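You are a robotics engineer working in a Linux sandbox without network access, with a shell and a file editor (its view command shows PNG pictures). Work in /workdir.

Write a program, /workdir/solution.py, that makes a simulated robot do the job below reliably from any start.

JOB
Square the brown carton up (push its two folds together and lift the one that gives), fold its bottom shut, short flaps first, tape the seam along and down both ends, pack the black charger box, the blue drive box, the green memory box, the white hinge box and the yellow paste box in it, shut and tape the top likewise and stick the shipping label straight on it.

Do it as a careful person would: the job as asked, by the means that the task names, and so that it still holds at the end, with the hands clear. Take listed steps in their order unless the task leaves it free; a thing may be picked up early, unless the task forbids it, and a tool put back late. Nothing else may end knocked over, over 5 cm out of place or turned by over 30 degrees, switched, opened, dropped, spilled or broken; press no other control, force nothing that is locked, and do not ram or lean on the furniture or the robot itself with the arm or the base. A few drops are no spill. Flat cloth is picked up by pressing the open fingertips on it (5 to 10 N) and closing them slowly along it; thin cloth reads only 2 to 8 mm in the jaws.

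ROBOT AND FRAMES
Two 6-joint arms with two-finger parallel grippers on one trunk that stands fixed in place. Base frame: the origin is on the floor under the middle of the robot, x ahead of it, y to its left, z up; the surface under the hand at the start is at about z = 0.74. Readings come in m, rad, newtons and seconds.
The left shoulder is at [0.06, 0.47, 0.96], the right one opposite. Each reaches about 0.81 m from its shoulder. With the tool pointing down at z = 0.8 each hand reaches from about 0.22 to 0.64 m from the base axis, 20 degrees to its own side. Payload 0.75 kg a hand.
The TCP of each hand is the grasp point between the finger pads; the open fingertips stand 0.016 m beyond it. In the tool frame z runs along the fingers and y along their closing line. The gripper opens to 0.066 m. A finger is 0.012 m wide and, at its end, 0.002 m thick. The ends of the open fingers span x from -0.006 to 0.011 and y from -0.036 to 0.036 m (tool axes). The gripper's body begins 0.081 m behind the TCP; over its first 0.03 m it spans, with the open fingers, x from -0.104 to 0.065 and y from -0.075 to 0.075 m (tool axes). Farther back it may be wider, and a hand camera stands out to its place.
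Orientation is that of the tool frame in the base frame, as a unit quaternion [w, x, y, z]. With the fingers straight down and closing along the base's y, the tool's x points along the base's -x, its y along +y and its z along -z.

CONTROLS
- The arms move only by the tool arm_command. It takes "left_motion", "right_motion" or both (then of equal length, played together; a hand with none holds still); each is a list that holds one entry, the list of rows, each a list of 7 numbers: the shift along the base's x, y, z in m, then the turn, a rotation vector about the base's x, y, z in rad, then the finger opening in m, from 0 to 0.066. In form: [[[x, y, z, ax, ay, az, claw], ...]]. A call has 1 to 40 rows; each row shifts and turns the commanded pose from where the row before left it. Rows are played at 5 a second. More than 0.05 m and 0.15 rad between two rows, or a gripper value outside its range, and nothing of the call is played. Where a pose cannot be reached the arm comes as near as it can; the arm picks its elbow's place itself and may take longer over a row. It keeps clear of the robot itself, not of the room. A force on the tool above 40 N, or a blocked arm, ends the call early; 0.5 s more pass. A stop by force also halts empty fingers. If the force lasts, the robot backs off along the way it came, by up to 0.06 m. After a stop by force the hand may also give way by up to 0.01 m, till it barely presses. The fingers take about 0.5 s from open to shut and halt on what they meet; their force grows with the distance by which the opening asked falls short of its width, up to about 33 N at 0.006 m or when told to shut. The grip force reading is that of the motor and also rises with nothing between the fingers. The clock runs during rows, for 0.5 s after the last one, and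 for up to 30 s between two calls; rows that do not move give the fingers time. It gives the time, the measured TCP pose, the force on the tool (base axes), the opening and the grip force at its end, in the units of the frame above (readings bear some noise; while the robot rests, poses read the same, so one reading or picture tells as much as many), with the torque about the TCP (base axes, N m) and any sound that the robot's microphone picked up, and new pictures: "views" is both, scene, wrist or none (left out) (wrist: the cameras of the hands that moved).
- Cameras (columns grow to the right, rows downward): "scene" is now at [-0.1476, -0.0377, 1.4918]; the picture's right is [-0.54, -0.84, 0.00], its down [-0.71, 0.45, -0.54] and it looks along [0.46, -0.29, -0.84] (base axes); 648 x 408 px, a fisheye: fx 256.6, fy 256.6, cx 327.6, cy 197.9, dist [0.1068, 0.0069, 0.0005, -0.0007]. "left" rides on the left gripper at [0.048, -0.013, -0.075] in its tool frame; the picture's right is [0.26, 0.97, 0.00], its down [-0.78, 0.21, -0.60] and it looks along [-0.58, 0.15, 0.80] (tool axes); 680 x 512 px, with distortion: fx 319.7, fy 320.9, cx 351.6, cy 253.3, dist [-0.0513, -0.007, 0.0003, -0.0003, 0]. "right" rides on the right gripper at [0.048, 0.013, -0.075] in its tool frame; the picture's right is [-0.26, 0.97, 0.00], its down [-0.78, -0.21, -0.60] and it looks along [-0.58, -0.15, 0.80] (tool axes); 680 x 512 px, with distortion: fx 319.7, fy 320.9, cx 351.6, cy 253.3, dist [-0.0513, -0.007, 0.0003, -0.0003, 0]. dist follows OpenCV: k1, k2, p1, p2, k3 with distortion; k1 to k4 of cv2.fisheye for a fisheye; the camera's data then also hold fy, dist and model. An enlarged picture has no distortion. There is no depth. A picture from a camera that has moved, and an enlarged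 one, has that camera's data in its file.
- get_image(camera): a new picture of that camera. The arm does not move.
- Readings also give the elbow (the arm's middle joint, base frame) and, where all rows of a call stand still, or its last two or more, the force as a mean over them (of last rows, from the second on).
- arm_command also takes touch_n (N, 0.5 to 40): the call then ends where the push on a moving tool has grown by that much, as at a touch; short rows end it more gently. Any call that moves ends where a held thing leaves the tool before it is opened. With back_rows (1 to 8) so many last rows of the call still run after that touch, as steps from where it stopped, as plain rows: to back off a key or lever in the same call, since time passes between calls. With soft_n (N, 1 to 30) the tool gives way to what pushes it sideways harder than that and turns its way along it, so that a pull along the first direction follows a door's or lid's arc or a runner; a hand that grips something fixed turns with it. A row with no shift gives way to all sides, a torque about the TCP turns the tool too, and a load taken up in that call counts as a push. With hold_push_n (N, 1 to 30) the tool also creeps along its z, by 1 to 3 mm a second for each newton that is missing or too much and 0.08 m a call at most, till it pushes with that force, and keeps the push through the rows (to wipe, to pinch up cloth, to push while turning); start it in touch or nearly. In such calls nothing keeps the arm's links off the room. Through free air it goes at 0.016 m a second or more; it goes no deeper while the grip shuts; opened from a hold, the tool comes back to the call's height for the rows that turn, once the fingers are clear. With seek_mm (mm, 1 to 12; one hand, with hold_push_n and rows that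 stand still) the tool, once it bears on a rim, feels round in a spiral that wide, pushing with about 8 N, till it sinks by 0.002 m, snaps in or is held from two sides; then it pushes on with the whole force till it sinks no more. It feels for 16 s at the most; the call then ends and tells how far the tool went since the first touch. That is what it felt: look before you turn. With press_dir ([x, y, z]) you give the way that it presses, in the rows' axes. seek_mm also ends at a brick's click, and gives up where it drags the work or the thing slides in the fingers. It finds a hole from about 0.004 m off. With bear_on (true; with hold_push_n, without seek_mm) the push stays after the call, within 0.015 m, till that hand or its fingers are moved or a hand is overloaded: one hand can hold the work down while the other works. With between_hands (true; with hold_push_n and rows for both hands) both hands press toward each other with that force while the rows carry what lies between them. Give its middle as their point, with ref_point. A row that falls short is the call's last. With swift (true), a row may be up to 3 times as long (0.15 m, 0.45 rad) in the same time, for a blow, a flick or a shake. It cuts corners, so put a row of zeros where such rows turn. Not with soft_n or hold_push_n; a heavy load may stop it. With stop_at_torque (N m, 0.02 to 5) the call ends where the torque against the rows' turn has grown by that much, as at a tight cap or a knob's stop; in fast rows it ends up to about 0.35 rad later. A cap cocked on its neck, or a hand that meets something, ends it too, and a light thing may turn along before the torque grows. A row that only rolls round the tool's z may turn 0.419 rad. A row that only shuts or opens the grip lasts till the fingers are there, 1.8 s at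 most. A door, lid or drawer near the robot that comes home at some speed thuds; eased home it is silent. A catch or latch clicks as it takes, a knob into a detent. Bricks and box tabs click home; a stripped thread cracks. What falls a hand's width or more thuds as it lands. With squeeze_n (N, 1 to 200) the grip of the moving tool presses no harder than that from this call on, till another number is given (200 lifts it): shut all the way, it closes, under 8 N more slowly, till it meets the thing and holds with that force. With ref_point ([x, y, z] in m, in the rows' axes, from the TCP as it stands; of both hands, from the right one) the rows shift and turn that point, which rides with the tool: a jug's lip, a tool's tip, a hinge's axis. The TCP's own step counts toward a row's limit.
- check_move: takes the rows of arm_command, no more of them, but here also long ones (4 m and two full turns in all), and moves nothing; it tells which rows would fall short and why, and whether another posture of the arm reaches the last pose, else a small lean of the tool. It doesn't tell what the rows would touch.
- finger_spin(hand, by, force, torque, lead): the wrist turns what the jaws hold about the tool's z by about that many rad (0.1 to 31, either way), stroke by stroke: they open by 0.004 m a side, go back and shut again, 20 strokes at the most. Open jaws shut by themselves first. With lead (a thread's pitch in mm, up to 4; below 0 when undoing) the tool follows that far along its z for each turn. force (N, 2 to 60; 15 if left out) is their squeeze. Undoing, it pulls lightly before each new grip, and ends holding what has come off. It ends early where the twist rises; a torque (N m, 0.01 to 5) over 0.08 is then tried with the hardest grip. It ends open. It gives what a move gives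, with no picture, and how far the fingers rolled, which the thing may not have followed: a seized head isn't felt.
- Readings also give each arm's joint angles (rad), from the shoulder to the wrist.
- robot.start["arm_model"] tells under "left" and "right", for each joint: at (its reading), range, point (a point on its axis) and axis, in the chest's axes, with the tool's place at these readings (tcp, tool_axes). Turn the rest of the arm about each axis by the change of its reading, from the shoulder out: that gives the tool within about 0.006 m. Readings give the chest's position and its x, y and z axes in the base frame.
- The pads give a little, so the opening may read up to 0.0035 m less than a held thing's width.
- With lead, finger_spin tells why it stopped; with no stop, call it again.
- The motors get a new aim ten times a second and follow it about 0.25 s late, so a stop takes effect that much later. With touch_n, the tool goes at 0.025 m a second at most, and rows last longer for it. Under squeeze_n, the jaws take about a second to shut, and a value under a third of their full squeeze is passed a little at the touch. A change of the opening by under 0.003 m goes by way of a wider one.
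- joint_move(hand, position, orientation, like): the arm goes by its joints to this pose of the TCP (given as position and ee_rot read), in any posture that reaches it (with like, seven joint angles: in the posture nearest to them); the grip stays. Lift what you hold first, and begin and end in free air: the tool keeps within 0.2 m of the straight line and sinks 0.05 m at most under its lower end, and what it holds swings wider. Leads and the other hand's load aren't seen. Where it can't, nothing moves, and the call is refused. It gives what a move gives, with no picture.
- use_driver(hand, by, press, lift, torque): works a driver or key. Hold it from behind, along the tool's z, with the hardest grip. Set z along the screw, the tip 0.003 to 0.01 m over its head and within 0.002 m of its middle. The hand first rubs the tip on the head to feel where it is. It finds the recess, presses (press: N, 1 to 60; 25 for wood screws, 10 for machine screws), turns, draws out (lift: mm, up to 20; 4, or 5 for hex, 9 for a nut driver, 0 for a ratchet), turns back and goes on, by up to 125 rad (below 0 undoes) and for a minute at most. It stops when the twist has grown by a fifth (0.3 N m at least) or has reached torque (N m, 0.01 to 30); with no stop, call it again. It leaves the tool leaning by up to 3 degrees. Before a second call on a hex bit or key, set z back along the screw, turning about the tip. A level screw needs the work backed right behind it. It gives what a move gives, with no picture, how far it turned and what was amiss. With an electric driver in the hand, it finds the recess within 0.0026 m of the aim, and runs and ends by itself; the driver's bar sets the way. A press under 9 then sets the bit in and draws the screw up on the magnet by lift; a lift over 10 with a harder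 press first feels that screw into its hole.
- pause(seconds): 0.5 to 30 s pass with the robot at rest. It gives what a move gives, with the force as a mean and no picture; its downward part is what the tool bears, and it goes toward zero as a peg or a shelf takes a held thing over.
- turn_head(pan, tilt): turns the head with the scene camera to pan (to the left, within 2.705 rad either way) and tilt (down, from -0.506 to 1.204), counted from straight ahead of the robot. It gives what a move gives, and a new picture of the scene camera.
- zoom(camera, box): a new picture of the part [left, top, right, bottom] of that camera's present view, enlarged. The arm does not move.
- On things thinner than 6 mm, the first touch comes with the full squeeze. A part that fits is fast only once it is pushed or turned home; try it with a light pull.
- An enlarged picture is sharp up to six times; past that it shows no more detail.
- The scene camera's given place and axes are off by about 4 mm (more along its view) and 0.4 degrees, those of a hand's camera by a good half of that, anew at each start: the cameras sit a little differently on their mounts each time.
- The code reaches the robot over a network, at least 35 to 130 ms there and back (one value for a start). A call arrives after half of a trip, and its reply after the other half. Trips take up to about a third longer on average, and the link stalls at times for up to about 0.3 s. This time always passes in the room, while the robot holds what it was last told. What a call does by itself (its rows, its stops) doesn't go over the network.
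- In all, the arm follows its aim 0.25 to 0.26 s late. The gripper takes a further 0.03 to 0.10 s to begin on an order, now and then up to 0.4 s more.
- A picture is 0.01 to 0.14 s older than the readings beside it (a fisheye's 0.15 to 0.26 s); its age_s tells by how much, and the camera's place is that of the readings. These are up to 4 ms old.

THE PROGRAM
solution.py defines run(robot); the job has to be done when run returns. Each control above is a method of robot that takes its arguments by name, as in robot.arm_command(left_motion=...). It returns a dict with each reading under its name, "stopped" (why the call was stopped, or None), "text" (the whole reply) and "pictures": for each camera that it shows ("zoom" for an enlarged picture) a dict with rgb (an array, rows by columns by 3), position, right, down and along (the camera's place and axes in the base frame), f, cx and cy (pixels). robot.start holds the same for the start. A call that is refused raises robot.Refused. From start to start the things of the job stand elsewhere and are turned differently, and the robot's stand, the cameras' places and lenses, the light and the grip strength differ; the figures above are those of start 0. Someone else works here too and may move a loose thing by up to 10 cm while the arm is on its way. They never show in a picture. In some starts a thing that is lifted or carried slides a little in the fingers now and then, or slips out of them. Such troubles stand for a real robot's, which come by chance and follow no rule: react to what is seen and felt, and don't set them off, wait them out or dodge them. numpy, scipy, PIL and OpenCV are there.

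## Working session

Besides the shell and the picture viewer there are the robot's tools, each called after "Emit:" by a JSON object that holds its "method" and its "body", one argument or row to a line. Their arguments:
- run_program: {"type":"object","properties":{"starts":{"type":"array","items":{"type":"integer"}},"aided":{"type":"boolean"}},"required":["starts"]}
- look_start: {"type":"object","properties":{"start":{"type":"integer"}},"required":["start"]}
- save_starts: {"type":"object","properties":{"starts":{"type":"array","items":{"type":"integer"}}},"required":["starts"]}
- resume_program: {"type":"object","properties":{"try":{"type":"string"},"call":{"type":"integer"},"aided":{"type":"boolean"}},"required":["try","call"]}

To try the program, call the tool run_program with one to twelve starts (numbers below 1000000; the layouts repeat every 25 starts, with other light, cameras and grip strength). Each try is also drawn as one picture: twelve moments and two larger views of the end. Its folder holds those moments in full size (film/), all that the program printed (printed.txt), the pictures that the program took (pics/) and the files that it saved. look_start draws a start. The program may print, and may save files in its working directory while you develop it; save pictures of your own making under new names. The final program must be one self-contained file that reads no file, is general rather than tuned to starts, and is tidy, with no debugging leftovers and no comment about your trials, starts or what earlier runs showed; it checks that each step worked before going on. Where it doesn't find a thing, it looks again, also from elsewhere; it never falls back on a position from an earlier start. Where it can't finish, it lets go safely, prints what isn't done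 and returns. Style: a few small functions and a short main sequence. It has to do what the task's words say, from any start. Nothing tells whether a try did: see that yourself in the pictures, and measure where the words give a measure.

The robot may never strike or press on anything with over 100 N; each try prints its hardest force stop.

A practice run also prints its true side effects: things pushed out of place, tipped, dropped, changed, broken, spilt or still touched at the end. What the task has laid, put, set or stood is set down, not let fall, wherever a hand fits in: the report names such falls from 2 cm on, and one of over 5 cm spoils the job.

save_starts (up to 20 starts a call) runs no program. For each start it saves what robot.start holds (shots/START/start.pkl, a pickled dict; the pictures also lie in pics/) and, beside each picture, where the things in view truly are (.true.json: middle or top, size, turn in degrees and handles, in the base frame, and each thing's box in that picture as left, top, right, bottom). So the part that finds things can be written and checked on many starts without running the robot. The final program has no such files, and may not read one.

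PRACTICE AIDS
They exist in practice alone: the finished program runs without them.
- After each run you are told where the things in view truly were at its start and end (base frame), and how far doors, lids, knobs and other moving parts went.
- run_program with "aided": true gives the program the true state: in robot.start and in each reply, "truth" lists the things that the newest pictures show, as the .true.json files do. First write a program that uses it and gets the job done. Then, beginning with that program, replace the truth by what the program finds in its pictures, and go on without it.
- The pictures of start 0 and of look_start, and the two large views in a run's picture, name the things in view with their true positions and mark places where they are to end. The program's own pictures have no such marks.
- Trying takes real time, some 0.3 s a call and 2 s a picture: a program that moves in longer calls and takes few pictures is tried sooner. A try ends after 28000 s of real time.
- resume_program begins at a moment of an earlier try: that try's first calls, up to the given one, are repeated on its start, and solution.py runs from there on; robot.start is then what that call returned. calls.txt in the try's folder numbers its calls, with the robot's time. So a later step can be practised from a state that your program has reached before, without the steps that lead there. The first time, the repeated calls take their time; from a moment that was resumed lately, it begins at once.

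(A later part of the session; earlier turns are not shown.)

```bash
cd /workdir; sed -n 82,140p src/20_robot.py; cat src/30_calibrate.py src/35_seeing.py
```

```text
            axes.append(rotation @ own_axes[k])
            point = point + rotation @ link
        return pose(point, rotation), np.stack(points, -2), np.stack(axes, -2)

    def solve(self, target, near, errors=AS_READ):
        """The joint angles for a tool pose that are nearest to the given ones, and how much reach is to spare."""
        mount, upper_arm, forearm = self.build(errors)
        target = inverse(mount) @ target
        wrist = place(target, -HAND * Z)
        reach, swing = np.linalg.norm(wrist, axis=-1), bearing(wrist)
        upper, offset = np.linalg.norm(upper_arm), np.arctan2(upper_arm[0], upper_arm[2])
        bend = np.arccos(np.clip((reach ** 2 - upper ** 2 - forearm ** 2) / (2 * upper * forearm), -1, 1))
        lean = np.arccos(wrist[..., 2] / reach) - np.arctan2(forearm * np.sin(bend), upper + forearm * np.cos(bend))
        rest = turn(-Y * (lean + bend)[..., None]) @ turn(-Z * swing[..., None]) @ target[..., :3, :3]
        joints = np.stack([-self.side * swing, lean - offset, bend + offset, -self.side * bearing(rest[..., 2]),
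                           np.arccos(np.clip(rest[..., 2, 2], -1, 1)),
                           -self.side * np.arctan2(rest[..., 2, 1], -rest[..., 2, 0])], -1)
        one, other = wrap(joints - near), wrap(flipped(joints) - near)
        return near + np.where((one ** 2 - other ** 2).sum(-1, keepdims=True) < 0, one, other), upper + forearm - reach

    def weight(self, joints):
        """The torque of the arm's own weight on each joint."""
        tool, points, axes = self.chain(joints)
        centres = [points[..., 1:3, :].mean(-2), points[..., 2:4, :].mean(-2), place(tool, -0.11 * Z)]
        return sum(-9.81 * mass * np.cross(axes, centre[..., None, :] - points)[..., 2] * (np.arange(6) <= last)
                   for mass, centre, last in zip(LINK_MASSES, centres, (1, 2, 5)))

    def twist(self, joints, errors):
        """How far each joint truly stands from its reading."""
        sag = (self.weight(joints) - [0, 6, 3, 0, 0, 0]) * [0, errors[6], errors[7], 0, 0, 0]
        return errors[:6] + sag + joints * [0, errors[8], 0, 0, 0, 0]

    def true_pose(self, joints, errors=None):
        errors = self.errors if errors is None else errors
        return self.chain(joints + self.twist(joints, errors), errors)[0]

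    @property
    def pose(self):
        return self.true_pose(self.joints)

    def faces(self, point):
        """Whether the hand's camera is near a point and turned to it."""
        local = place(inverse(self.pose @ self.seat), point)
        return np.linalg.norm(local) < min(0.45, local[2] / np.cos(42 * DEG))

    def camera_pose(self, view, errors):
        return self.true_pose(view.joints, errors) @ view.seat @ pose(errors[16:19], turn(errors[19:]))

    def posture(self, target, near):
        """The joint readings with which the tool truly is at the target, and how much reach is to spare."""
        actual, spare = self.solve(target, near + self.errors[:6], self.errors)
        return actual - self.twist(actual - self.errors[:6], self.errors), spare

    def follow(self, runs, onward):
        """The postures along runs of poses, for each way to begin them, and each one's least margin in rad."""
        first = wrap(self.posture(runs[:, 0], self.plan)[0])
        postures, margin = [first[None] if onward else np.array([first, wrap(flipped(first))])], np.inf
        for targets in runs.swapaxes(0, 1):
            joints, spare = self.posture(targets, postures[-1])


# ---------------------------------------------------------------- calibration

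PARKED = np.array([-0.1, -0.35, 1.75, 0.0, 1.55, -0.1])
LOOKOUTS = np.array([[0.94, -0.2, 1.97, -0.29, 0.85, 0.66], [0.89, -0.19, 2.4, -1.22, 0.74, 0.26],
                     [1.12, 0.06, 1.59, -0.66, 1.46, -0.99], [0.84, 0.7, 0.89, -0.47, 1.7, 0.22],
                     [0.9, 0.3, 1.4, 0.1, 1.0, 1.4], [0.53, -0.06, 2.3, 1.15, 0.55, -0.34],
                     [-0.25, -0.06, 2.25, 0.99, 1.17, -1.14], [-0.45, -0.54, 2.31, 0.84, 1.6, -0.82]])


def joint_path(arm, joints, steps=8):
    """Poses that lead the arm straight through its joint space to these angles."""
    return [arm.true_pose(q) for q in np.linspace(arm.plan, joints, steps + 1)[1:]]


def parked(arm):
    return Plan(1, arm, {}, [], PARKED[None], OPEN)


def park(rig, *arms):
    for arm in arms:
        rig.travel(arm, PARKED, OPEN)


def find_tracks(views):
    """Marks seen in several pictures: rows of (mark, picture), their slopes, and the marks' rough places."""
    sift, found = cv2.SIFT_create(nfeatures=900, contrastThreshold=0.02), []
    for view in views:
        grey = cv2.cvtColor(view.rgb, cv2.COLOR_RGB2GRAY)
        keys, codes = sift.detectAndCompute(grey, None)
        pixels = np.array([key.pt for key in keys]) - 0.25
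        found.append((view.slopes(pixels), view.rays(pixels), np.sqrt(codes / codes.sum(1, keepdims=True))))
    first = np.cumsum([0] + [len(f[0]) for f in found])
    links = []
    for i, j in itertools.combinations(range(len(views)), 2):
        if not (views[i].arm or views[j].arm):
            continue
        distance = 2 - 2 * found[i][2] @ found[j][2].T
        nearest = np.partition(distance, 1, axis=1)
        a = np.flatnonzero(nearest[:, 0] < 0.55 * nearest[:, 1])
        b = distance[a].argmin(1)
        normal = unit(np.cross(found[i][1][a], views[j].eye - views[i].eye))
        likely = np.abs((normal * found[j][1][b]).sum(1)) < 0.2
        likely &= np.linalg.norm(found[i][0][a] - found[j][0][b], axis=1) > 0.01
        a, b = a[likely], b[likely]
        if len(a) >= 12:
            _, good = cv2.findEssentialMat(found[i][0][a], found[j][0][b], np.eye(3), cv2.RANSAC, 0.99, 0.003, 300)
            if good is not None and good.sum() >= 10:
                links += list(np.c_[a + first[i], b + first[j]][good.ravel() > 0])
    graph = sparse.coo_matrix((np.ones(len(links)), np.transpose(links)), shape=(first[-1],) * 2)
    groups = sparse.csgraph.connected_components(graph, directed=False)[1]
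    owner = np.repeat(np.arange(len(views)), np.diff(first))
    slopes, rays = (np.vstack([f[k] for f in found]) for k in (0, 1))
    eyes = np.array([view.eye for view in views])
    rows, marks = [], []
    for group in np.flatnonzero(np.bincount(groups) >= 3):
        keys = np.flatnonzero(groups == group)
        across = np.eye(3) - rays[keys, :, None] * rays[keys, None, :]
        mark = np.linalg.lstsq(across.sum(0), np.einsum("nij,nj->i", across, eyes[owner[keys]]), rcond=None)[0]
        if len(set(owner[keys])) == len(keys) and 0.15 < mark[0] < 1 and 0.65 < mark[2] < 1.1:
            rows += [(len(marks), owner[key], key) for key in keys]
            marks.append(mark)
    rows = np.array(rows)
    return rows[:, :2], slopes[rows[:, 2]], np.array(marks)


def camera_poses(rig, views, errors):
    left, right, head = np.split(errors, [len(ARM_ERRORS), 2 * len(ARM_ERRORS)])
    return np.array([v.arm.camera_pose(v, left if v.arm.side > 0 else right) if v.arm
                     else v.told @ pose(head[:3], turn(head[3:])) for v in views])


def error_prior(rig, spread):
    """The weights of the errors: whatever its joints' offsets, a hand that points down before its shoulder is read nearly right."""
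    pulls = []
    for arm in rig.arms:
        joints, _ = arm.solve(pose([0.5, arm.shoulder[1], 0.9], aim(-Z, Y)), PARKED)
        pulls.append(np.transpose([(arm.true_pose(joints, step) - arm.chain(joints)[0])[:3, 3] for step in np.diag(ARM_ERRORS)]))
    pull = sparse.block_diag(pulls + [np.zeros((1, 6))]).toarray() / 0.0015
    return np.eye(len(spread)) + pull.T @ pull


def adjust_bundle(rig, views):
    """The errors of both arms and the head that make all pictures agree, and the share of marks that fit."""
    rows, slopes, marks = find_tracks(views)
    mark, owner = rows.T
    spread = np.r_[ARM_ERRORS, ARM_ERRORS, HEAD_ERRORS]
    focal = np.array([min(view.focal[0], 600) for view in views])[owner, None]
    errors, prior = np.zeros(len(spread)), error_prior(rig, spread)
    for count, tolerance in enumerate(np.r_[np.geomspace(30, 0.6, 10), [0.6] * 4]):
        cameras = camera_poses(rig, views, errors * spread)
        if count % 5 == 0:
            pull = np.array([[gap(a, b) / 0.01 for a, b in zip(cameras, camera_poses(rig, views, (errors + step) * spread))]
                             for step in 0.01 * np.eye(len(spread))]).transpose(1, 2, 0)
        offset, axes = marks[mark] - cameras[owner, :3, 3], cameras[owner, :3, :3]
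        local = np.einsum("nij,ni->nj", axes, offset)
        miss = (local[:, :2] / local[:, 2:] - slopes) * focal
        weight = 1 / np.sqrt(1 + (miss ** 2).sum(1, keepdims=True) / tolerance ** 2)
        lens = np.concatenate([np.tile(np.eye(2), (len(mark), 1, 1)), -(local[:, :2] / local[:, 2:])[:, :, None]], 2)
        by_mark = lens @ axes.transpose(0, 2, 1) * (weight * focal / local[:, 2:])[:, :, None]
        by_error = np.concatenate([-by_mark, np.cross(by_mark, offset[:, None])], 2) @ pull[owner]
        both = np.concatenate([by_mark, by_error, (miss * weight)[:, :, None]], 2)
        sums = np.zeros((len(marks), 3, both.shape[2]))
        np.add.at(sums, mark, by_mark.transpose(0, 2, 1) @ both)
        solved = np.linalg.solve(sums[:, :, :3] + 10 * np.eye(3), sums[:, :, 3:])
        flat = both[:, :, 3:].reshape(2 * len(mark), -1)
        system = flat.T @ flat - np.einsum("nij,nik->jk", sums[:, :, 3:], solved)
        step = -np.linalg.solve(system[:-1, :-1] + prior, system[:-1, -1] + prior @ errors)
        errors += step
        marks -= solved[:, :, -1] + solved[:, :, :-1] @ step
    fits = np.linalg.norm(miss, axis=1) < 1.5
    note("bundle", len(marks), np.bincount(owner[fits], minlength=len(views)), np.median(np.linalg.norm(miss, axis=1)), errors)
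    return errors * spread, fits.mean()


def calibrate(rig):
    """Learn how far the arms and the head truly stand from their readings."""
    rig.move({arm: [shifted(arm.goal, max(0, 1.0 - arm.goal[2, 3]) * Z)] for arm in rig.arms})
    for arm in rig.arms:
        rig.sync(arm)
    views = []
    for left, right in zip(LOOKOUTS[::-1], LOOKOUTS):
        rig.move({rig.left: joint_path(rig.left, left), rig.right: joint_path(rig.right, right)},
                 speed=0.24, spin=0.7, rest=3)
        views += [rig.look(arm) for arm in rig.arms]
    rig.move({arm: joint_path(arm, PARKED) for arm in rig.arms}, speed=0.24, spin=0.7)
    rig.turn_head(-0.1, 0.85)
    views += [rig.survey(block([x, y, 0.8], [0.1, 0.15, 0.06])) for x, y in
              ((0.7, -0.25), (0.7, 0.05), (0.65, 0.4), (0.45, 0.3), (0.48, 0.05))]
    errors, share = adjust_bundle(rig, views)
    if share < 0.6:
        raise Failed("the cameras' pictures do not agree")
    rig.left.errors, rig.right.errors, rig.head_errors = np.split(errors, [len(ARM_ERRORS), 2 * len(ARM_ERRORS)])
    for arm in rig.arms:
        arm.goal = arm.true_pose(arm.plan)
    white_balance(rig, views)


# ---------------------------------------------------------------- seeing

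# The least and the greatest tones of each colour.
TINTS = {"brown": ((-1.4, -0.14, -0.14), (0.9, 0.14, 0.2)), "red": ((-1.5, 0.35, -0.7), (1, 3, 0)),
         "blue": ((-1.5, -3, -3), (1, -0.3, -0.52)), "green": ((-1.5, -3, -0.12), (1, -0.35, 3)),
         "yellow": ((-1.2, -0.25, 0.3), (1, 0.12, 4)), "orange": ((-1.2, 0.08, 0.04), (0.8, 0.5, 1.5)),
         "white": ((0.0, -0.33, -0.42), (2, -0.08, -0.14)), "black": ((-5, -0.45, -0.55), (-0.08, -0.1, -0.17))}

Sighting = collections.namedtuple("Sighting", "score share frame")


def tinted(tones, low, high):
    """How surely tones lie between bounds."""
    inside = np.minimum(tones - np.float32(low), np.float32(high) - tones)
    return np.clip(np.minimum(np.minimum(inside[..., 0], inside[..., 1]), inside[..., 2]) / 0.06 + 0.5, 0, 1)


class Look:
    """What a thing shows: the edges of its solids, each with the colour beside it (None: it only hides others)."""

    def __init__(self, parts, step):
        self.solids = [solid for solid, _ in parts]
        edges = [(solid.edges(step), TINTS[tint]) for solid, tint in parts if tint]
        self.edges = np.vstack([pairs for pairs, _ in edges])
        self.bounds = np.float32([bounds for pairs, bounds in edges for _ in pairs])
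        self.stride = 0.012 / np.linalg.norm(self.edges[:, 0, :2], axis=1).max()

    def evidence(self, view, frame, frames, width):
        """For frames near the given one, how well each edge point in sight lies within a width of such an edge."""
        eye = place(inverse(frame), view.eye)
        seen = ~np.any([solid.hides(eye, self.edges[:, 0]) for solid in self.solids], axis=0)
        seen = np.flatnonzero(seen)[::1 + len(self.edges) // 200 * (len(frames) > 500)]
        edges, (low, high) = self.edges[seen], self.bounds[seen].swapaxes(0, 1)
        way = np.diff(view.pixels(place(frame, edges)), axis=1)[:, 0] + 1e-9
        reach = np.maximum(1.2, width * view.focal[0] / np.linalg.norm(edges[:, 0] - eye, axis=1))
        across = unit(way)[:, ::-1] * [1, -1] * reach[:, None]
        pixels = view.pixels(place(frames, edges[:, 0]))
        one, other = view.tones_at(pixels + across), view.tones_at(pixels - across)
        contrast = np.linalg.norm(one - other, axis=-1)
        return np.maximum(tinted(one, low, high), tinted(other, low, high)) * contrast / (contrast + 0.12)

    def score(self, views, frame, frames, width):
        """What cannot be seen counts neither for nor against a frame."""
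        return sum(np.nansum(self.evidence(view, frame, frames, width) - 0.2, axis=1) for view in views) / len(self.edges)

    def fit(self, views, frame, spread, leash=0.0, pivot=np.eye(4)):
        """The best frame within about a spread of shifts and turns, in its own axes or those of a pivot on it."""
        chance, spread = np.random.default_rng(0), np.array(spread, float)
        varied = lambda steps: frame @ pivot @ nudged(np.eye(4), steps * spread) @ inverse(pivot)
        middle, cover = np.zeros(6), np.eye(6)
        count = 60 * np.count_nonzero(spread)
        for width in np.geomspace(max(spread[:3].max() / 1.5, 0.0015), 0.0007, 3 + 2 * np.count_nonzero(spread)):
            steps = chance.multivariate_normal(middle, cover, count) * (spread > 0)
            frames = varied(np.vstack([middle, steps]))
            scores = self.score(views, frames[0], frames[1:], width) - leash * (steps ** 2).sum(1)
            best = steps[np.argsort(-scores)[:count // 8]]
            middle, cover = best.mean(0), 0.3 * cover + np.cov(best.T)
        return self.judge(views, varied(middle))

    def judge(self, views, frame):
        found = np.hstack([self.evidence(view, frame, frame[None], 0.0015)[0] for view in views])
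        return Sighting(np.nansum(found - 0.2) / len(self.edges), np.nansum(found) / (np.isfinite(found).sum() + 10), frame)

    def search(self, views, spots, yaws, count=4):
        """Sightings of the likeliest few level frames, well apart, of those at these spots and turns."""
        yaws = np.arange(*yaws, self.stride)
        scores = np.array([self.score(views, level(*spots.mean(0), yaw), pose(spots, turn(yaw * Z)), 0.005) for yaw in yaws])
        for _ in range(count):
            k, best = np.unravel_index(scores.argmax(), scores.shape)
            yield self.settle(views, level(*spots[best], yaws[k]))
            scores[np.ix_(np.abs(yaws - yaws[k]) < 2.5 * self.stride, np.linalg.norm(spots - spots[best], axis=1) < 0.025)] = -1

    def settle(self, views, frame):
        return self.fit(views, frame, [0.005, 0.005, 0, 0, 0, 0.6 * self.stride])


def tones_of(view, points):
    return view.tones_at(view.pixels(points)[None])[0]


def white_balance(rig, views):
    """Learn the tones of the table's wood in each camera."""
    table = lattice([0.25, -0.5, TABLE], [0.65, 0.25, TABLE], (20, 30, 1))
    for name, arm in (("head", None), *zip(HANDS, rig.arms)):
        tones = np.vstack([tones_of(view, table) for view in views if view.arm is arm])
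        rig.balance[name] = np.median(tones[tinted(tones, (3.5, 0.08, 0.15), (5.5, 0.35, 0.5)) > 0.5], axis=0)
```

```bash
cd /workdir; cat src/40_things.py src/50_finding.py
```

```text
# ---------------------------------------------------------------- the things of the job

CARD, FLAP = 0.0035, 0.091
LENGTH, BREADTH, DEPTH = 0.24, 0.18, 0.101
BODY = np.array([BREADTH / 2 + CARD, LENGTH / 2 + CARD, DEPTH / 2])
FLAT = 88
BOXES = {"blue drive box": (0.105, 0.052, 0.022), "green memory box": (0.095, 0.042, 0.019),
         "black charger box": (0.1, 0.055, 0.036), "white hinge box": (0.085, 0.05, 0.028),
         "yellow paste box": (0.11, 0.032, 0.022)}
# The label's half size, the feeder's with the label's free end, and where on the feeder the label lies.
LABEL, FEEDER, LABEL_SEAT = np.array([0.06, 0.0455, 0.0003]), np.array([0.071, 0.06, 0.0375]), np.array([-0.011, 0, 0.0375])
# The tape gun as it lies on its side, x from handle to roller: the middles and sizes of its parts.
ROLLER, ROLLER_RADIUS = np.array([0.141, -0.0495, 0.027]), 0.0128
ROLL, ROLL_RADIUS = np.array([0.039, 0.009, 0.027]), 0.054
HANDLE, HANDLE_HALF = np.array([-0.088, -0.016, 0.027]), np.array([0.065, 0.01, 0.016])
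GUN_WEIGHT = 4.5
GUN_OUTLINE = np.vstack([ring(middle + side * 0.027 * Z, radius, count) for side in (-1, 1) for middle, radius, count in
                         ((ROLL, ROLL_RADIUS, 12), (ROLLER, ROLLER_RADIUS, 6))]
                        + [lattice(HANDLE - HANDLE_HALF, HANDLE + HANDLE_HALF, (5, 2, 2))])


def new_box(name):
    half = np.array(BOXES[name]) / 2
    return Solid(pose((TABLE + half[2]) * Z), half, Look([(Solid(pose(), half), name.split()[0])], 0.01))


def new_feeder():
    parts = [(Solid(pose(LABEL_SEAT), LABEL), "white"), (Solid(pose([0.016, 0, -0.001]), [0.054, 0.059, 0.036]), "black")]
    return Solid(pose((TABLE + FEEDER[2]) * Z), FEEDER, Look(parts, 0.014))


@dataclasses.dataclass
class Carton:
    """The carton: the frame under its middle (y along it, to the left), how often it has been tumbled, how high its upper
    flaps stand, by how many degrees its end walls lean to the right while it lies, and whether its inside counts as room."""

    frame: np.ndarray
    tumbles: int = 0
    flaps: float = FLAP
    lean: float = 0.0
    short_flaps_in: bool = False
    hollow: bool = False

    def but(self, **changes):
        return dataclasses.replace(self, **changes)

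    @property
    def middle(self):
        """The level frame at its middle; the first tumble brings the bottom up, the third the top."""
        return shifted(self.frame, (BODY[0], BODY[2] + FLAP, BODY[0], BODY[2] + CARD)[self.tumbles] * Z)

    @property
    def body(self):
        """The frame at its middle, with z toward its bottom."""
        return self.middle @ pose(0 * Z, turn((self.tumbles - 1) * np.pi / 2 * Y))

    @property
    def lid(self):
        """The level frame between the hinges of the upper long flaps."""
        return shifted(self.middle, BODY[2] * Z)

    @property
    def ends(self):
        """How far the bottom flaps and the top flaps stand out."""
        return ((FLAP, FLAP), (self.flaps, FLAP), (CARD, FLAP), (CARD, self.flaps))[self.tumbles]

    @property
    def sway(self):
        """How far the leaning end walls take the upper wall from its place, in the body's frame."""
        return BREADTH * (heading(-self.lean * DEG) - X)

    @property
    def solid(self):
        bottom, top = self.ends
        return Solid(self.body @ pose((self.sway + (bottom - top) * Z) / 2), BODY + (self.sway * [1, -1, 1] + (bottom + top) * Z) / 2)

    @property
    def corners(self):
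        return self.solid.corners

    @property
    def hinges(self):
        """The middles of the four folds between its walls, in the body's frame."""
        return np.array([[-BREADTH / 2, side * LENGTH / 2, 0] + upper * (BREADTH * X + self.sway)
                         for upper, side in ((0, 1), (0, -1), (1, -1), (1, 1))])

    @property
    def skin(self):
        """Points all over its walls and standing flaps, in the body's frame."""
        rim = np.linspace(self.hinges, np.roll(self.hinges, -1, 0), 8).reshape(-1, 1, 3)
        return (rim + np.linspace(-BODY[2] - self.ends[1], BODY[2] + self.ends[0], 8)[:, None] * Z).reshape(-1, 3)

    @property
    def look(self):
        """Walls and flaps; flaps that stand ajar only hide."""
        parts = []
        for short, begin, end in zip((0, 1, 0, 1), self.hinges, np.roll(self.hinges, -1, 0)):
            wall = inverse(self.frame) @ self.body @ level(*(begin + end) / 2, bearing(end - begin) - np.pi / 2)
            width, depth = np.linalg.norm(end - begin) / 2, DEPTH / 2 - short * CARD
            parts.append((Solid(wall @ pose(CARD / 2 * X), [CARD / 2, width + CARD / 2, depth]), "brown"))
            for way, out in zip((1, -1), self.ends):
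                out = CARD if short and self.short_flaps_in and way == 2 - self.tumbles else out
                fold = np.arccos((out - CARD) / (FLAP - CARD))
                flap = wall @ pose(way * depth * Z, turn(-way * fold * Y)) @ pose([CARD / 2, 0, way * FLAP / 2])
                parts.append((Solid(flap, [CARD / 2, width - 0.004, FLAP / 2]), None if CARD < out < FLAP else "brown"))
        return Look(parts, 0.022)

    def distance(self, points):
        if self.hollow:
            local = place(inverse(self.lid), points)
            sideways = (np.abs(local[..., :2]) - BODY[:2] + CARD).max(-1)
            return np.hypot(sideways, np.maximum(local[..., 2] - FLAP + 0.025, 0))
        return self.solid.distance(points)


class Gun:
    """The tape gun where it lies."""

    look = Look([(Disc(ROLL + 0.024 * Z, 0.0355), "red"), (Disc(ROLL + 0.024 * Z, ROLL_RADIUS), "orange"),
                 (Disc(ROLLER + 0.027 * Z, 0.0122), "black"), (Solid(pose(HANDLE), HANDLE_HALF - 0.001), "red")], 0.013)
    frame = pose(TABLE * Z)

    @property
    def corners(self):
        return place(self.frame, GUN_OUTLINE)

    def distance(self, points):
        local = place(inverse(self.frame), points)
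        rounds = [np.maximum(np.linalg.norm((local - middle)[..., :2], axis=-1) - radius, local[..., 2] - 0.06)
                  for middle, radius in ((ROLL, ROLL_RADIUS), (ROLLER - [0.015, -0.008, 0], 0.03))]
        return np.min(rounds + [Solid(pose(HANDLE), HANDLE_HALF).distance(local)], axis=0)


class Clutter:
    """Whatever else stands on the table, from a map of its heights on every sixth point of the table's grid."""

    def __init__(self, heights):
        self.cell = 6 * GRAIN
        free = heights[..., None] <= np.arange(50) * self.cell
        self.room = (ndimage.distance_transform_edt(free) - 0.5).astype(np.float32) * self.cell

    def distance(self, points):
        cells = np.moveaxis((points - TABLE_GRID[0, 0]) / self.cell, -1, 0)
        return ndimage.map_coordinates(self.room, cells, order=1, mode="nearest")


# ---------------------------------------------------------------- finding things

def spots_round(middle, reach):
    """Points on a fine grid in a level disc."""
    spots = lattice(middle - [reach, reach, 0], middle + [reach, reach, 0], [int(reach / 0.0035)] * 2 + [1])
    return spots[np.linalg.norm(spots - middle, axis=1) < reach]


def sure(seen):
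    return seen.share > 0.3 and seen.score > 0.04


def bare_table(view):
    """Where the panorama shows wood or card, shiny patches included, and where it shows something else."""
    brown = tinted(view.tones, *TINTS["brown"]) > 0.5
    smooth = np.linalg.norm(np.gradient(view.tones, axis=(0, 1)), axis=(0, 3)) < 0.04
    patches, count = ndimage.label(smooth)
    wood = brown | smooth & (ndimage.mean(brown, patches, np.arange(count + 1)) > 0.6)[patches]
    other = ndimage.binary_opening(~wood & np.isfinite(view.tones[..., 0]), np.ones((7, 7)))
    other = ndimage.binary_fill_holes(np.pad(other, ((0, 1), (0, 0)), constant_values=True))[:-1]
    return wood & ~other, other


def stands_free(view, box, frame):
    """How much bare table shows round a box."""
    rim = place(frame, lattice(-box.half - [0.012, 0.012, 0], box.half + [0.012, 0.012, 0], (12, 8, 1)))
    bare = tinted(tones_of(view, rim[~Solid(frame, box.half + 0.004).hides(view.eye, rim)]), *TINTS["brown"])
    return np.nansum(bare) / (np.isfinite(bare).sum() + 1)


def scan_for(rig, view, name, thing, tint, mark, middle, reach, yaw):
    """Find a thing in the panorama, at those spots round a middle that have its colour at a mark."""
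    spots, wood = spots_round(np.r_[middle[:2], thing.frame[2, 3]], reach), bare_table(view)[0]
    near = lambda found, size: view.sample(spots[None] + mark, cv2.blur(np.float32(found), (int(size / GRAIN),) * 2))[0]
    likely = (near(tinted(view.tones, *TINTS[tint]) > 0.5, 0.06) > 0.08) & (near(wood, 0.12) > 0.15)
    worth = lambda seen: seen.score * (stands_free(view, thing, seen.frame) ** 2 if name in BOXES else 1)
    best = max(thing.look.search([view], spots[likely], (-yaw, yaw), 10 if name in BOXES else 4) if likely.any() else [], key=worth, default=None)
    note("scan", name, best and best.score, best and best.share)
    thing.frame, rig.world[name] = best.frame if best else shifted(thing.frame, middle * [1, 1, 0]), thing
    return bool(best) and sure(best)


def map_clutter(rig, view):
    """Note the table's edges, the wall on its right, and all on it that is neither bare wood nor a thing of the job.

    What hides the table to its far end is a board that leans back; all else is low."""
    wood, other, grid = (part[::6, ::6] for part in (*bare_table(view), TABLE_GRID))
    right = np.argmax(wood[:45].mean(0) > 0.25)
    front = np.argmax(wood[:, right:90].mean(1) > 0.15)
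    other[:front + 2], other[:, :right + 4] = False, False
    behind = np.logical_and.accumulate(~wood[::-1])[::-1]
    rig.zone = np.array([grid[front, right, :2], [0.75, 0.6]])
    rig.world["clutter"] = Clutter(np.maximum(0.035 * other, 6 * GRAIN * np.tan(62 * DEG) * np.cumsum(behind & other, 0)))
    rig.world["wall"] = Solid(pose([0.5, grid[0, right, 1] - 0.61, 1]), [1, 0.5, 1])


def scan(rig):
    """Find the flat carton, and round it all else that the job needs."""
    view, carton = rig.panorama(), Carton(pose(TABLE * Z), lean=FLAT)
    doubtful = [] if scan_for(rig, view, "carton", carton, "brown", 0 * Z, np.array([0.41, -0.15, 0]), 0.24, 0.7) else ["carton"]
    middle = carton.frame[:3, 3]
    wanted = [("label feeder", new_feeder(), "white", LABEL_SEAT, middle + 0.2 * Y, 0.35, 1.1),
              ("tape gun", Gun(), "red", ROLL + 0.024 * Z, middle - 0.4 * Y, 0.25, 0.9)]
    wanted += [(name, new_box(name), name.split()[0], BOXES[name][2] / 2 * Z, middle, 0.47, np.pi / 2)
               for name in sorted(BOXES, key=lambda name: name.startswith(("black", "white")))]
    for name, thing, *hints in wanted:
        doubtful += [] if scan_for(rig, view, name, thing, *hints) else [name]
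        view.hide(thing.corners)
    map_clutter(rig, view)
    for name in doubtful:
        locate(rig, name)


def screened(rig, view, thing):
    """A picture with those things of the job blanked out that stand nearer to its camera than this one."""
    distance = lambda thing: np.linalg.norm((thing.corners.mean(0) - view.eye)[:2])
    for name in ("carton", "label feeder", "tape gun", *BOXES):
        other = rig.world.get(name, thing)
        if distance(other) < distance(thing) and view.shows(other.corners, -900).all():
            view.hide(other.corners)
    return view


def plan_lookout(rig, arm, point, swings):
    """The hand's camera looks at a point from a way off."""
    def run(swing, tilt, distance):
        toward = heading(bearing(point - arm.shoulder) + swing * DEG)
        axes = slanted(tilt, toward, np.cross(Z, toward))
        return [pose(point - axes @ place(arm.seat, [0, -0.15 * distance, distance]), axes)]

    return rig.plan(arm, run, OPEN, swing=swings, tilt=(-10, 10, -25, 25), distance=(0.26, 0.32, 0.38))


def glance(rig, plan):
    """A picture from where a plan begins; the arm then goes back."""
    before = plan.arm.plan, plan.arm.opening
    rig.enter(plan)
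    view = rig.look(plan.arm)
    rig.travel(plan.arm, *before)
    return view


def outlooks(rig, thing, hands):
    """More and more pictures of a thing: of these hands, of the head and other hands, and then from elsewhere."""
    middle, corners = thing.corners.mean(0), thing.corners
    views = [screened(rig, rig.look(arm), thing) for arm in hands if arm.faces(middle)]
    if views:
        yield views
    views += [screened(rig, rig.look(arm), thing) for arm in rig.arms if arm not in hands and arm.faces(middle)]
    views += [screened(rig, rig.survey(np.vstack([corners, block(middle, [0.14, 0.14, 0])])), thing)]
    yield views
    for swings, arm in itertools.product(((0, 25, -25), (60, 45), (-60, -45)), rig.arms):
        plan = plan_lookout(rig, arm, middle, swings)
        if sound([plan]) and not len(arm.carried) and not arm.push.any():
            views.append(screened(rig, glance(rig, plan), thing))
            yield views


def locate(rig, name, hands=()):
    """Look for a thing where it was and round about; note where it is, and give the change of its frame."""
    thing = rig.world[name]
    look, yaw, swing = thing.look, bearing(thing.frame[:3, 0]), np.pi / 2 if name in BOXES else 0.6
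    for views in outlooks(rig, thing, hands):
        best = look.settle(views, thing.frame)
        if best.share < 0.45:
            found = look.search(views, spots_round(thing.frame[:3, 3], 0.13), (yaw - swing, yaw + swing))
            best = max(best, *found, key=lambda seen: seen.score)
        witness(rig, name, best, views)
        if sure(best):
            change, thing.frame = best.frame @ inverse(thing.frame), best.frame
            return change
    raise Failed(f"the {name} is not to be seen")


def approach(rig, name, plans, close=True):
    """Bring the hands to a thing and look at it again, with their own cameras first if close; fit the plans to where it is."""
    corners = rig.world[name].corners
    rig.enter(*plans)
    change = locate(rig, name, [plan.arm for plan in plans] * close)
    if np.linalg.norm(place(change, corners) - corners, axis=1).max() > 0.015:
        raise Failed(f"the {name} is no longer where it was")
    return [displaced(plan, change) for plan in plans]


def find_lean(rig, carton):
    """Note whether the lying carton stands square, leans or is flat, and where it is."""
    views = [screened(rig, rig.survey(np.vstack([carton.but(lean=lean).corners for lean in (-30, FLAT)])), carton)]

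    def sight(lean):
        look = carton.but(lean=lean).look
        seen = look.fit(views, carton.frame, [0.005, 0.016, 0, 0, 0, 0.05])
        if seen.share < 0.45:
            yaw = bearing(carton.frame[:3, 0])
            found = look.search(views, spots_round(carton.frame[:3, 3], 0.13), (yaw - 0.3, yaw + 0.3), 2)
            seen = max(seen, *found, key=lambda seen: seen.score)
        return seen, lean

    best = sight(0)
    if best[0].share < 0.45:
        best = max(best, *map(sight, (20, 40, 60, FLAT)), key=lambda pair: pair[0].score)
    carton.frame, carton.lean = best[0].frame, best[1]
    witness(rig, "carton", best[0], views)


def find_hold(rig):
    """Note how the gun sits in the hand: it can turn between the pads, and hardly shift."""
    arm = rig.right
    gun, pads = arm.pose @ inverse(GUN_HOLD), pose(GUN_HOLD[:3, 3])
    views = [rig.survey(block(place(gun, ROLL), 0.11))]
    views[0].blind = rig.left.shades()
    turns = gun @ pads @ pose(0 * Z, turn(np.outer(np.arange(-35, 9) * DEG, Y))) @ inverse(pads)
    rough = turns[Gun.look.score(views, gun, turns, 0.005).argmax()]
    best = Gun.look.fit(views, rough, [0.0015, 0.001, 0.002, 2.5 * DEG, 2 * DEG, 2.5 * DEG], 0.002, pads)
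    witness(rig, "held gun", best, views)
    if sure(best):
        take_hold(arm, inverse(best.frame) @ arm.pose)
```

```bash
cd /workdir; cat src/60_carton.py
```

```text
# ---------------------------------------------------------------- squaring, tumbling and folding the carton

def slanted(tilt, toward, closing):
    """Tool axes that point down, and by so many degrees toward a level direction."""
    return aim(np.sin(tilt * DEG) * toward - np.cos(tilt * DEG) * Z, closing)


def at_left_fold(flat, tilt, swing, roll, along, out=0.0, up=0.0012):
    axes = turn(swing * DEG * Z) @ slanted(tilt, -Y, roll * Y)
    return flat @ fingertips([along, LENGTH / 2 + out, up], axes, roll * 0.002)


def at_right_fold(flat, tilt, swing, roll, along, angle=2, out=0.0, up=0.0):
    """The pose with one finger on the right fold, the wall under it raised to an angle."""
    wall, normal = turn(-angle * DEG * X) @ -Y, turn(-angle * DEG * X) @ Z
    inset = np.interp(angle, [30, 90], [0, 1]) * (CARD * normal + np.interp(angle, [90, 135], [0.004, 0.009]) * wall)
    point = [along, -LENGTH / 2, 0.0027 + up] + (BREADTH + out) * wall - inset
    return flat @ fingertips(point, turn(swing * DEG * Z) @ slanted(tilt, Y, roll * Y), -roll * 0.015)


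def spots_near(frame, spread, counts):
    """Level frames within a spread of shifts along x and y and of turns, the nearest first."""
    steps = lattice(np.negative(spread), spread, counts)
    return [shifted(frame, [x, y, 0]) @ level(0, 0, 0, angle) for x, y, angle in
            steps[np.argsort(np.linalg.norm(steps * [1, 1, 0.2], axis=1), kind="stable")]]


def reach(arm, points):
    return np.linalg.norm((points - arm.shoulder)[..., :2], axis=-1)


def plan_drag(rig, arm, frames, points, opening):
    """Two fingertips bear on one of some points of a thing and take it through frames; the hand leans as far as its reach needs."""
    def run(extra, swing, point):
        way, turns = place(frames, point), bearing(frames[:, :3, 0])
        towards = [heading(bearing(way.mean(0) - arm.shoulder) + swing * DEG + angle - turns.mean()) for angle in turns]
        poses = [fingertips(at, slanted(np.interp(reach(arm, at), [0.55, 0.66, 0.77], [0, 28, 58]) + extra, toward, np.cross(Z, toward)))
                 for at, toward in zip(way, towards)]
        return ([shifted(poses[0], 0.05 * Z), poses[0]] + [Aim(target, None, -5 * Z) for target in poses]
                + [Aim(poses[-1], None, 0 * Z), shifted(poses[-1], 0.05 * Z)])

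    return rig.plan(arm, run, opening, touch=("table", "carton") * (rig.world["carton"].lean == FLAT), extra=(5, -2, 15, 28),
                    swing=(0, 18, -18, 36, -36, 60, -60, 90, -90), point=points)


def between(begin, end, count):
    return nudged(begin, np.linspace(np.zeros(6), gap(begin, end), count))


def plan_flat_slide(rig, flat):
    """Both hands bear on the flat carton and take it along to a new frame."""
    carton = rig.world["carton"]
    frames = between(carton.frame, flat, 5)
    yield rig.sweep(place(frames[3:] @ inverse(carton.frame) @ carton.body, carton.skin))
    for arm, across in zip(rig.arms, (0.06, -0.23)):
        yield plan_drag(rig, arm, frames, [[along, across, 0.011] for along in (0, -0.02)], 0.03)


def plan_squaring(rig, flat, slide, alongs):
    """Both hands bear on the folds, so far along each; the standing tube is slid to the right to have room to lean."""
    slid = flat @ pose(-slide * Y)

    def left_run(**grasp):
        return [at_left_fold(flat, **grasp, out=out, up=up) for out, up in ((0.02, 0.09), (0.01, 0.012), (0, 0.002), (-slide, 0.002))]

    def right_run(**grasp):
        return ([at_right_fold(flat, **grasp, out=0.007, up=up) for up in (0.09, 0)]
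                + [at_right_fold(frame, **grasp, angle=angle) for frame, angle in ((flat, 2), (flat, 45), (flat, 80), (slid, 80), (slid, 135))])

    yield rig.sweep([place(tube.body, tube.skin) for tube in (Carton(slid), Carton(slid, lean=-47))])
    common = dict(touch=("table", "carton"), roll=(1, -1), swing=(0, 12, -12, 24, -24))
    yield rig.plan(rig.left, left_run, 0.004, tilt=(36, 42, 30), along=alongs[:1], **common)
    yield rig.plan(rig.right, right_run, 0.03, tilt=(22, 17), along=alongs[1:], **common)


def choose_squaring(rig):
    """Where the flat carton is to lie, how far the tube slides, and where along the folds the hands bear."""
    flat, slides = rig.world["carton"].frame, (0, 0.04, 0.08)
    alongs = [(0, 0), (0, -0.018), (-0.018, 0), (0, 0.018), (-0.018, -0.035), (-0.035, -0.018), (-0.035, 0), (0, 0.035), (0, -0.035)]
    hands = [[0, 0.18, 0.08], [0, 0.23, 0.04], [0, -0.31, 0.03], [0, -0.39, 0.08]]
    roomier = [spot for spot in spots_near(flat, (0.06, 0.08, 48 * DEG), (5, 7, 9))[1:]
               if abs(bearing(spot[:3, 0])) < 25 * DEG and rig.room(place(spot, hands), ("table", "carton", *BOXES)).min() > 0.02]
    options = itertools.chain(itertools.product([flat], slides, alongs), itertools.product(roomier, slides, alongs[:2]))

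    def plans_for(option):
        yield from plan_squaring(rig, *option)
        yield from plan_tumble(rig, Carton(option[0] @ pose(-option[1] * Y)))
        if option[0] is not flat:
            yield from plan_flat_slide(rig, option[0])

    return make_room(rig, list(options), plans_for)


def feel_surface(rig, poses):
    """Touch what lies under each hand at these poses; tell how much higher than reckoned it is."""
    rig.move({arm: [shifted(low, 0.007 * Z)] for arm, low in poses.items()}, speed=0.12, rest=0, gently=True)
    rig.move({arm: [shifted(low, -0.008 * Z)] for arm, low in poses.items()}, speed=0.011, rest=2)
    return [arm.pose[2, 3] - low[2, 3] for arm, low in poses.items()]


def drag(rig, plans):
    """Play runs in which the fingertips come down on a thing and take it along."""
    lifts = feel_surface(rig, {plan.arm: plan.run[1].pose for plan in plans})
    rig.play([displaced(plan, pose(lift * Z)) for plan, lift in zip(plans, lifts)], np.s_[2:], speed=0.07, spin=0.3)


def raise_fold(rig, flat, slide, left, right):
    """Push the two folds together, lift the right one till the walls stand, and slide the tube to the right."""
    lifts = feel_surface(rig, {rig.left: at_left_fold(flat, **left, out=0.01, up=0),
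                               rig.right: at_right_fold(flat, **right, out=0.007, up=-0.009)})

    def stage(angle, slid=0.0, bearing_down=12, shove=0):
        frame, wall = flat @ pose(-slid * Y), turn(-angle * DEG * X) @ -Y
        push = -np.interp(angle, [15, 40], [16, bearing_down]) * wall + 4 * min(angle / 52, 1) * np.cross(wall, X)
        push[0] = push[1] * (left["along"] - right["along"]) / (LENGTH - BREADTH * wall[1])
        counter = -push * [1, 1, 0] * np.interp(angle, [50, 80], [1, 0.3]) - shove * Y
        return (Aim(at_left_fold(shifted(frame, lifts[0] * Z), **left), None, flat[:3, :3] @ counter),
                Aim(at_right_fold(shifted(frame, lifts[1] * Z), **right, angle=angle), None, flat[:3, :3] @ push))

    rig.move({arm: [shifted(arm.goal, (aim.pose - arm.goal)[2, 3] * Z), aim.pose, aim] for arm, aim in zip(rig.arms, stage(2))},
             speed=0.03, rest=2)
    sliding = [stage(80, 0, 3, 3), stage(80, 0.005, 3, 6), stage(80, slide, 3, 6), stage(80, slide, 3, 4), stage(80, slide)]
    rig.move(dict(zip(rig.arms, zip(*[stage(angle) for angle in range(5, 81, 5)], *sliding * (slide > 0)))), speed=0.06, rest=2)
    rig.move({rig.left: [Aim(at_left_fold(flat, **left, out=out - slide, up=up), None, 0 * Z)
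                         for out, up in ((0.005, 0.004), (0.03, 0.12), (0.16, 0.22))]})


def set_creases(rig, flat, grasp, seconds):
    """Fold the tube well past square and hold it there, so that it springs back to square."""
    def stage(angle, force, out=0.0):
        push = force * (np.interp(angle, [90, 125], [0.35, 0]) * Y - Z)
        return Aim(at_right_fold(flat, **grasp, angle=angle, out=out), None, flat[:3, :3] @ push)

    rig.move({rig.right: [stage(angle, 11) for angle in range(85, 136, 5)]}, speed=0.1)
    rig.call("pause", seconds=seconds)
    rig.move({rig.right: [stage(angle, 4) for angle in range(130, 89, -5)] + [stage(84, 0), stage(78, 0, 0.035)]}, speed=0.12)


def square_up(rig, carton):
    flat, slide, alongs = choose_squaring(rig)
    if flat is not carton.frame:
        drag(rig, approach(rig, "carton", list(plan_flat_slide(rig, flat))[1:], close=False))
        carton.frame = flat
    plans = approach(rig, "carton", list(plan_squaring(rig, carton.frame, slide, alongs))[1:], close=False)
    raise_fold(rig, carton.frame, slide, *(plan.choice for plan in plans))
    carton.frame, carton.lean = carton.frame @ pose(-slide * Y), 0
    set_creases(rig, carton.frame, plans[1].choice, 16)
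    park(rig, *rig.arms)
    find_lean(rig, carton)
    if carton.lean:
        raise Failed("the carton does not stand square")


def plan_clasp(rig, carton, spot, quarters):
    """Both hands' runs that clasp the carton by its end walls and bring it to a spot, with a quarter turn or none.

    The left hand's open fingers turn it; the right hand's shut fingers are its pivot."""
    begin, end = carton.middle, Carton(spot, carton.tumbles + quarters).middle
    above = [shifted(frame, quarters * (TABLE + 0.215 - frame[2, 3]) * Z) for frame in (begin, end)]
    # Each stage: where the carton's middle is, how far it has turned, the squeeze, and how far off the fingers are.
    stages = ([(shifted(begin, 0.04 * Z), 0, 0, 0.045), (begin, 0, 0, 0.02), (begin, 0, 1, 0), (begin, 0, 7, 0)]
              + [(nudged(above[0], gap(*above) * share), share, 7, 0) for share in np.linspace(0, 1, 7)]
              + [(shifted(end, quarters * 0.02 * Z), 1, 7, 0), (end, 1, 7, 0), (end, 1, 0, 0), (end, 1, 0, 0.025),
                 (shifted(end, 0.04 * Z), 1, 0, 0.04)])
    grasp = (0.02 * Z, 0 * Z, 0.02 * Z, -0.015 * X)[carton.tumbles]
    spins = [turn((share if quarters else 1) * np.pi / 2 * Y) for _, share, _, _ in stages]

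    def clasp(side, axes):
        return [Aim(frame @ fingertips(spin @ grasp + side * (BODY[1] + off) * Y, axes(spin, share)), None, -side * force * frame[:3, 1])
                for (frame, share, force, off), spin in zip(stages, spins)]

    def pivot(lean, round_):
        return clasp(-1, lambda spin, share: turn(round_ * DEG * Y) @ slanted(90 - lean, Y, -X))

    def turner(first, last):
        return clasp(1, lambda spin, share: spin @ aim(heading((first + (last - first) * share - 90) * DEG), Z))

    skin = place(inverse(carton.middle) @ carton.body, carton.skin)
    yield rig.sweep([place(frame @ pose(0 * Z, spin if quarters else np.eye(3)), skin) for (frame, *_), spin in zip(stages[5:-3], spins[5:])])
    plan = None
    for arm, run, opening, choices in ((rig.right, pivot, 0.0, dict(lean=(35, 43, 25), round_=(-45, -20, -70, 0))),
                                       (rig.left, turner, 0.06, dict(first=(25, 12, 38, 0, -15), last=(30, 42, 18, 5)))):
        with rig.supposing({"carton": None}):
            plan = rig.plan(arm, run, opening, beside=plan, **choices)
        yield plan


def plan_tumble(rig, carton):
    return itertools.islice(plan_clasp(rig, carton, carton.frame, 1), 1, None)


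def move_carton(rig, carton, quarters, spots, plans_there):
    """Take the carton, with a quarter turn or none, to the first of some spots at which the next work can be done."""
    def plans_for(spot):
        yield from plan_clasp(rig, carton, spot, quarters)
        yield from plans_there(rig, Carton(spot, carton.tumbles + quarters))

    spot = make_room(rig, [spot for spot in spots if inside_zone(rig, place(spot, block(0, BODY))).min() > -0.02], plans_for)
    plans = approach(rig, "carton", list(plan_clasp(rig, carton, spot, quarters))[1:], close=False)
    for part, speed in ((np.s_[1:2], 0.15), (np.s_[2:4], 0.04), (np.s_[4:-4], 0.06 + 0.08 * quarters),
                        (np.s_[-4:-2], 0.04), (np.s_[-2:], 0.1)):
        rig.play(plans, part, speed=speed)
    rig.world["carton"] = Carton(spot, carton.tumbles + quarters)
    park(rig, *rig.arms)
    try:
        locate(rig, "carton")
    except Failed:
        rig.world["carton"] = carton
        raise


def on_flap(hinge, outward, angle, reach, off=0.0):
    """A point on the outer face of a flap that is folded by an angle, and that face's normal."""
    along = Z * np.cos(angle * DEG) - outward * np.sin(angle * DEG)
    normal = outward * np.cos(angle * DEG) + Z * np.sin(angle * DEG)
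    return hinge + reach * along + (CARD + off) * normal, normal


def plan_pair(rig, carton, run, opening, **choices):
    """Plans for both hands on the carton's flaps, the right one first."""
    plan = parked(rig.left)
    for arm in rig.arms[::-1]:
        with rig.supposing({"carton": carton}):
            plan = rig.plan(arm, lambda **choice: run(arm, **choice), opening, touch=("carton",), beside=plan, **choices)
        yield plan


def plan_short_flaps(rig, carton):
    """The open jaws straddle the end walls, and fold the short flaps so far in that they spring back to level."""
    lid = carton.lid

    def run(arm, tilt, lean, roll):
        outward = arm.side * Y
        axes = slanted(tilt, -outward, roll * outward) @ turn(lean * DEG * Y)

        def at(fold, force, off=0.0):
            point, normal = on_flap(outward * LENGTH / 2 - CARD * Z, outward, fold, 0.05, off + 0.002 * (fold < 60))
            return Aim(lid @ fingertips(point, axes, -roll * OPEN / 2), None, -force * lid[:3, :3] @ normal)

        return ([shifted(at(0, 0, 0.04).pose, 0.03 * Z), at(0, 0, 0.012)]
                + [at(fold, np.interp(fold, [0, 30, 150], [0, 2, 6.5])) for fold in np.linspace(0, 149, 11)]
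                + [at(fold, force) for fold, force in ((125, 3), (105, 1), (85, 0))] + [at(85, 0).pose @ pose(-0.15 * Z)])

    return plan_pair(rig, carton.but(flaps=-0.09), run, OPEN, tilt=(24, 28), lean=(0, 12, -12), roll=(1, -1))


def fold_short_flaps(rig, carton):
    plans = approach(rig, "carton", list(plan_short_flaps(rig, carton)), close=False)
    rig.play(plans, np.s_[1:2])
    rig.play(plans, np.s_[2:-4], speed=0.05)
    rig.call("pause", seconds=20)
    snap(rig, "short", block(carton.lid[:3, 3], [0.14, 0.16, 0.1]))
    rig.play(plans, np.s_[-4:], speed=0.08)
    park(rig, *rig.arms)
    carton.short_flaps_in = True
    locate(rig, "carton")


def plan_long_flaps(rig, carton):
    """Both long flaps are folded down at once, the left hand on the far one."""
    lid = carton.lid

    def run(arm, tilt, swing):
        outward = arm.side * X
        toward = heading(swing * DEG - (np.pi / 2 + 0.35 if arm is rig.left else 0))
        axes = slanted(tilt, toward, np.cross(Z, toward))

        def at(fold, force, off=0.0):
            point, normal = on_flap(outward * BREADTH / 2 + 0.075 * Y, outward, fold, 0.068, off + 0.003)
            return Aim(lid @ fingertips(point, axes), None, -force * lid[:3, :3] @ normal)

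        return ([shifted(at(0, 0, 0.025).pose, 0.04 * Z), at(0, 0, 0.012)]
                + [at(fold, fold / 13) for fold in range(0, 91, 15)] + [at(70, 2), at(50, 0), at(45, 0, 0.01).pose @ pose(-0.07 * Z)])

    return plan_pair(rig, carton.but(flaps=0.0), run, 0.0, tilt=(42, 35, 52, 62), swing=(0, 20, -20, 40))


def fold_long_flaps(rig, carton):
    """They spring back half way."""
    plans = list(plan_long_flaps(rig, carton))
    rig.enter(*plans)
    rig.play(plans, np.s_[1:2])
    rig.play(plans, np.s_[2:-3], speed=0.05)
    rig.call("pause", seconds=8)
    snap(rig, "long", block(carton.lid[:3, 3], [0.14, 0.16, 0.1]))
    rig.play(plans, np.s_[-3:], speed=0.08)
    carton.flaps = 0.06
    park(rig, *rig.arms)
    locate(rig, "carton")
```

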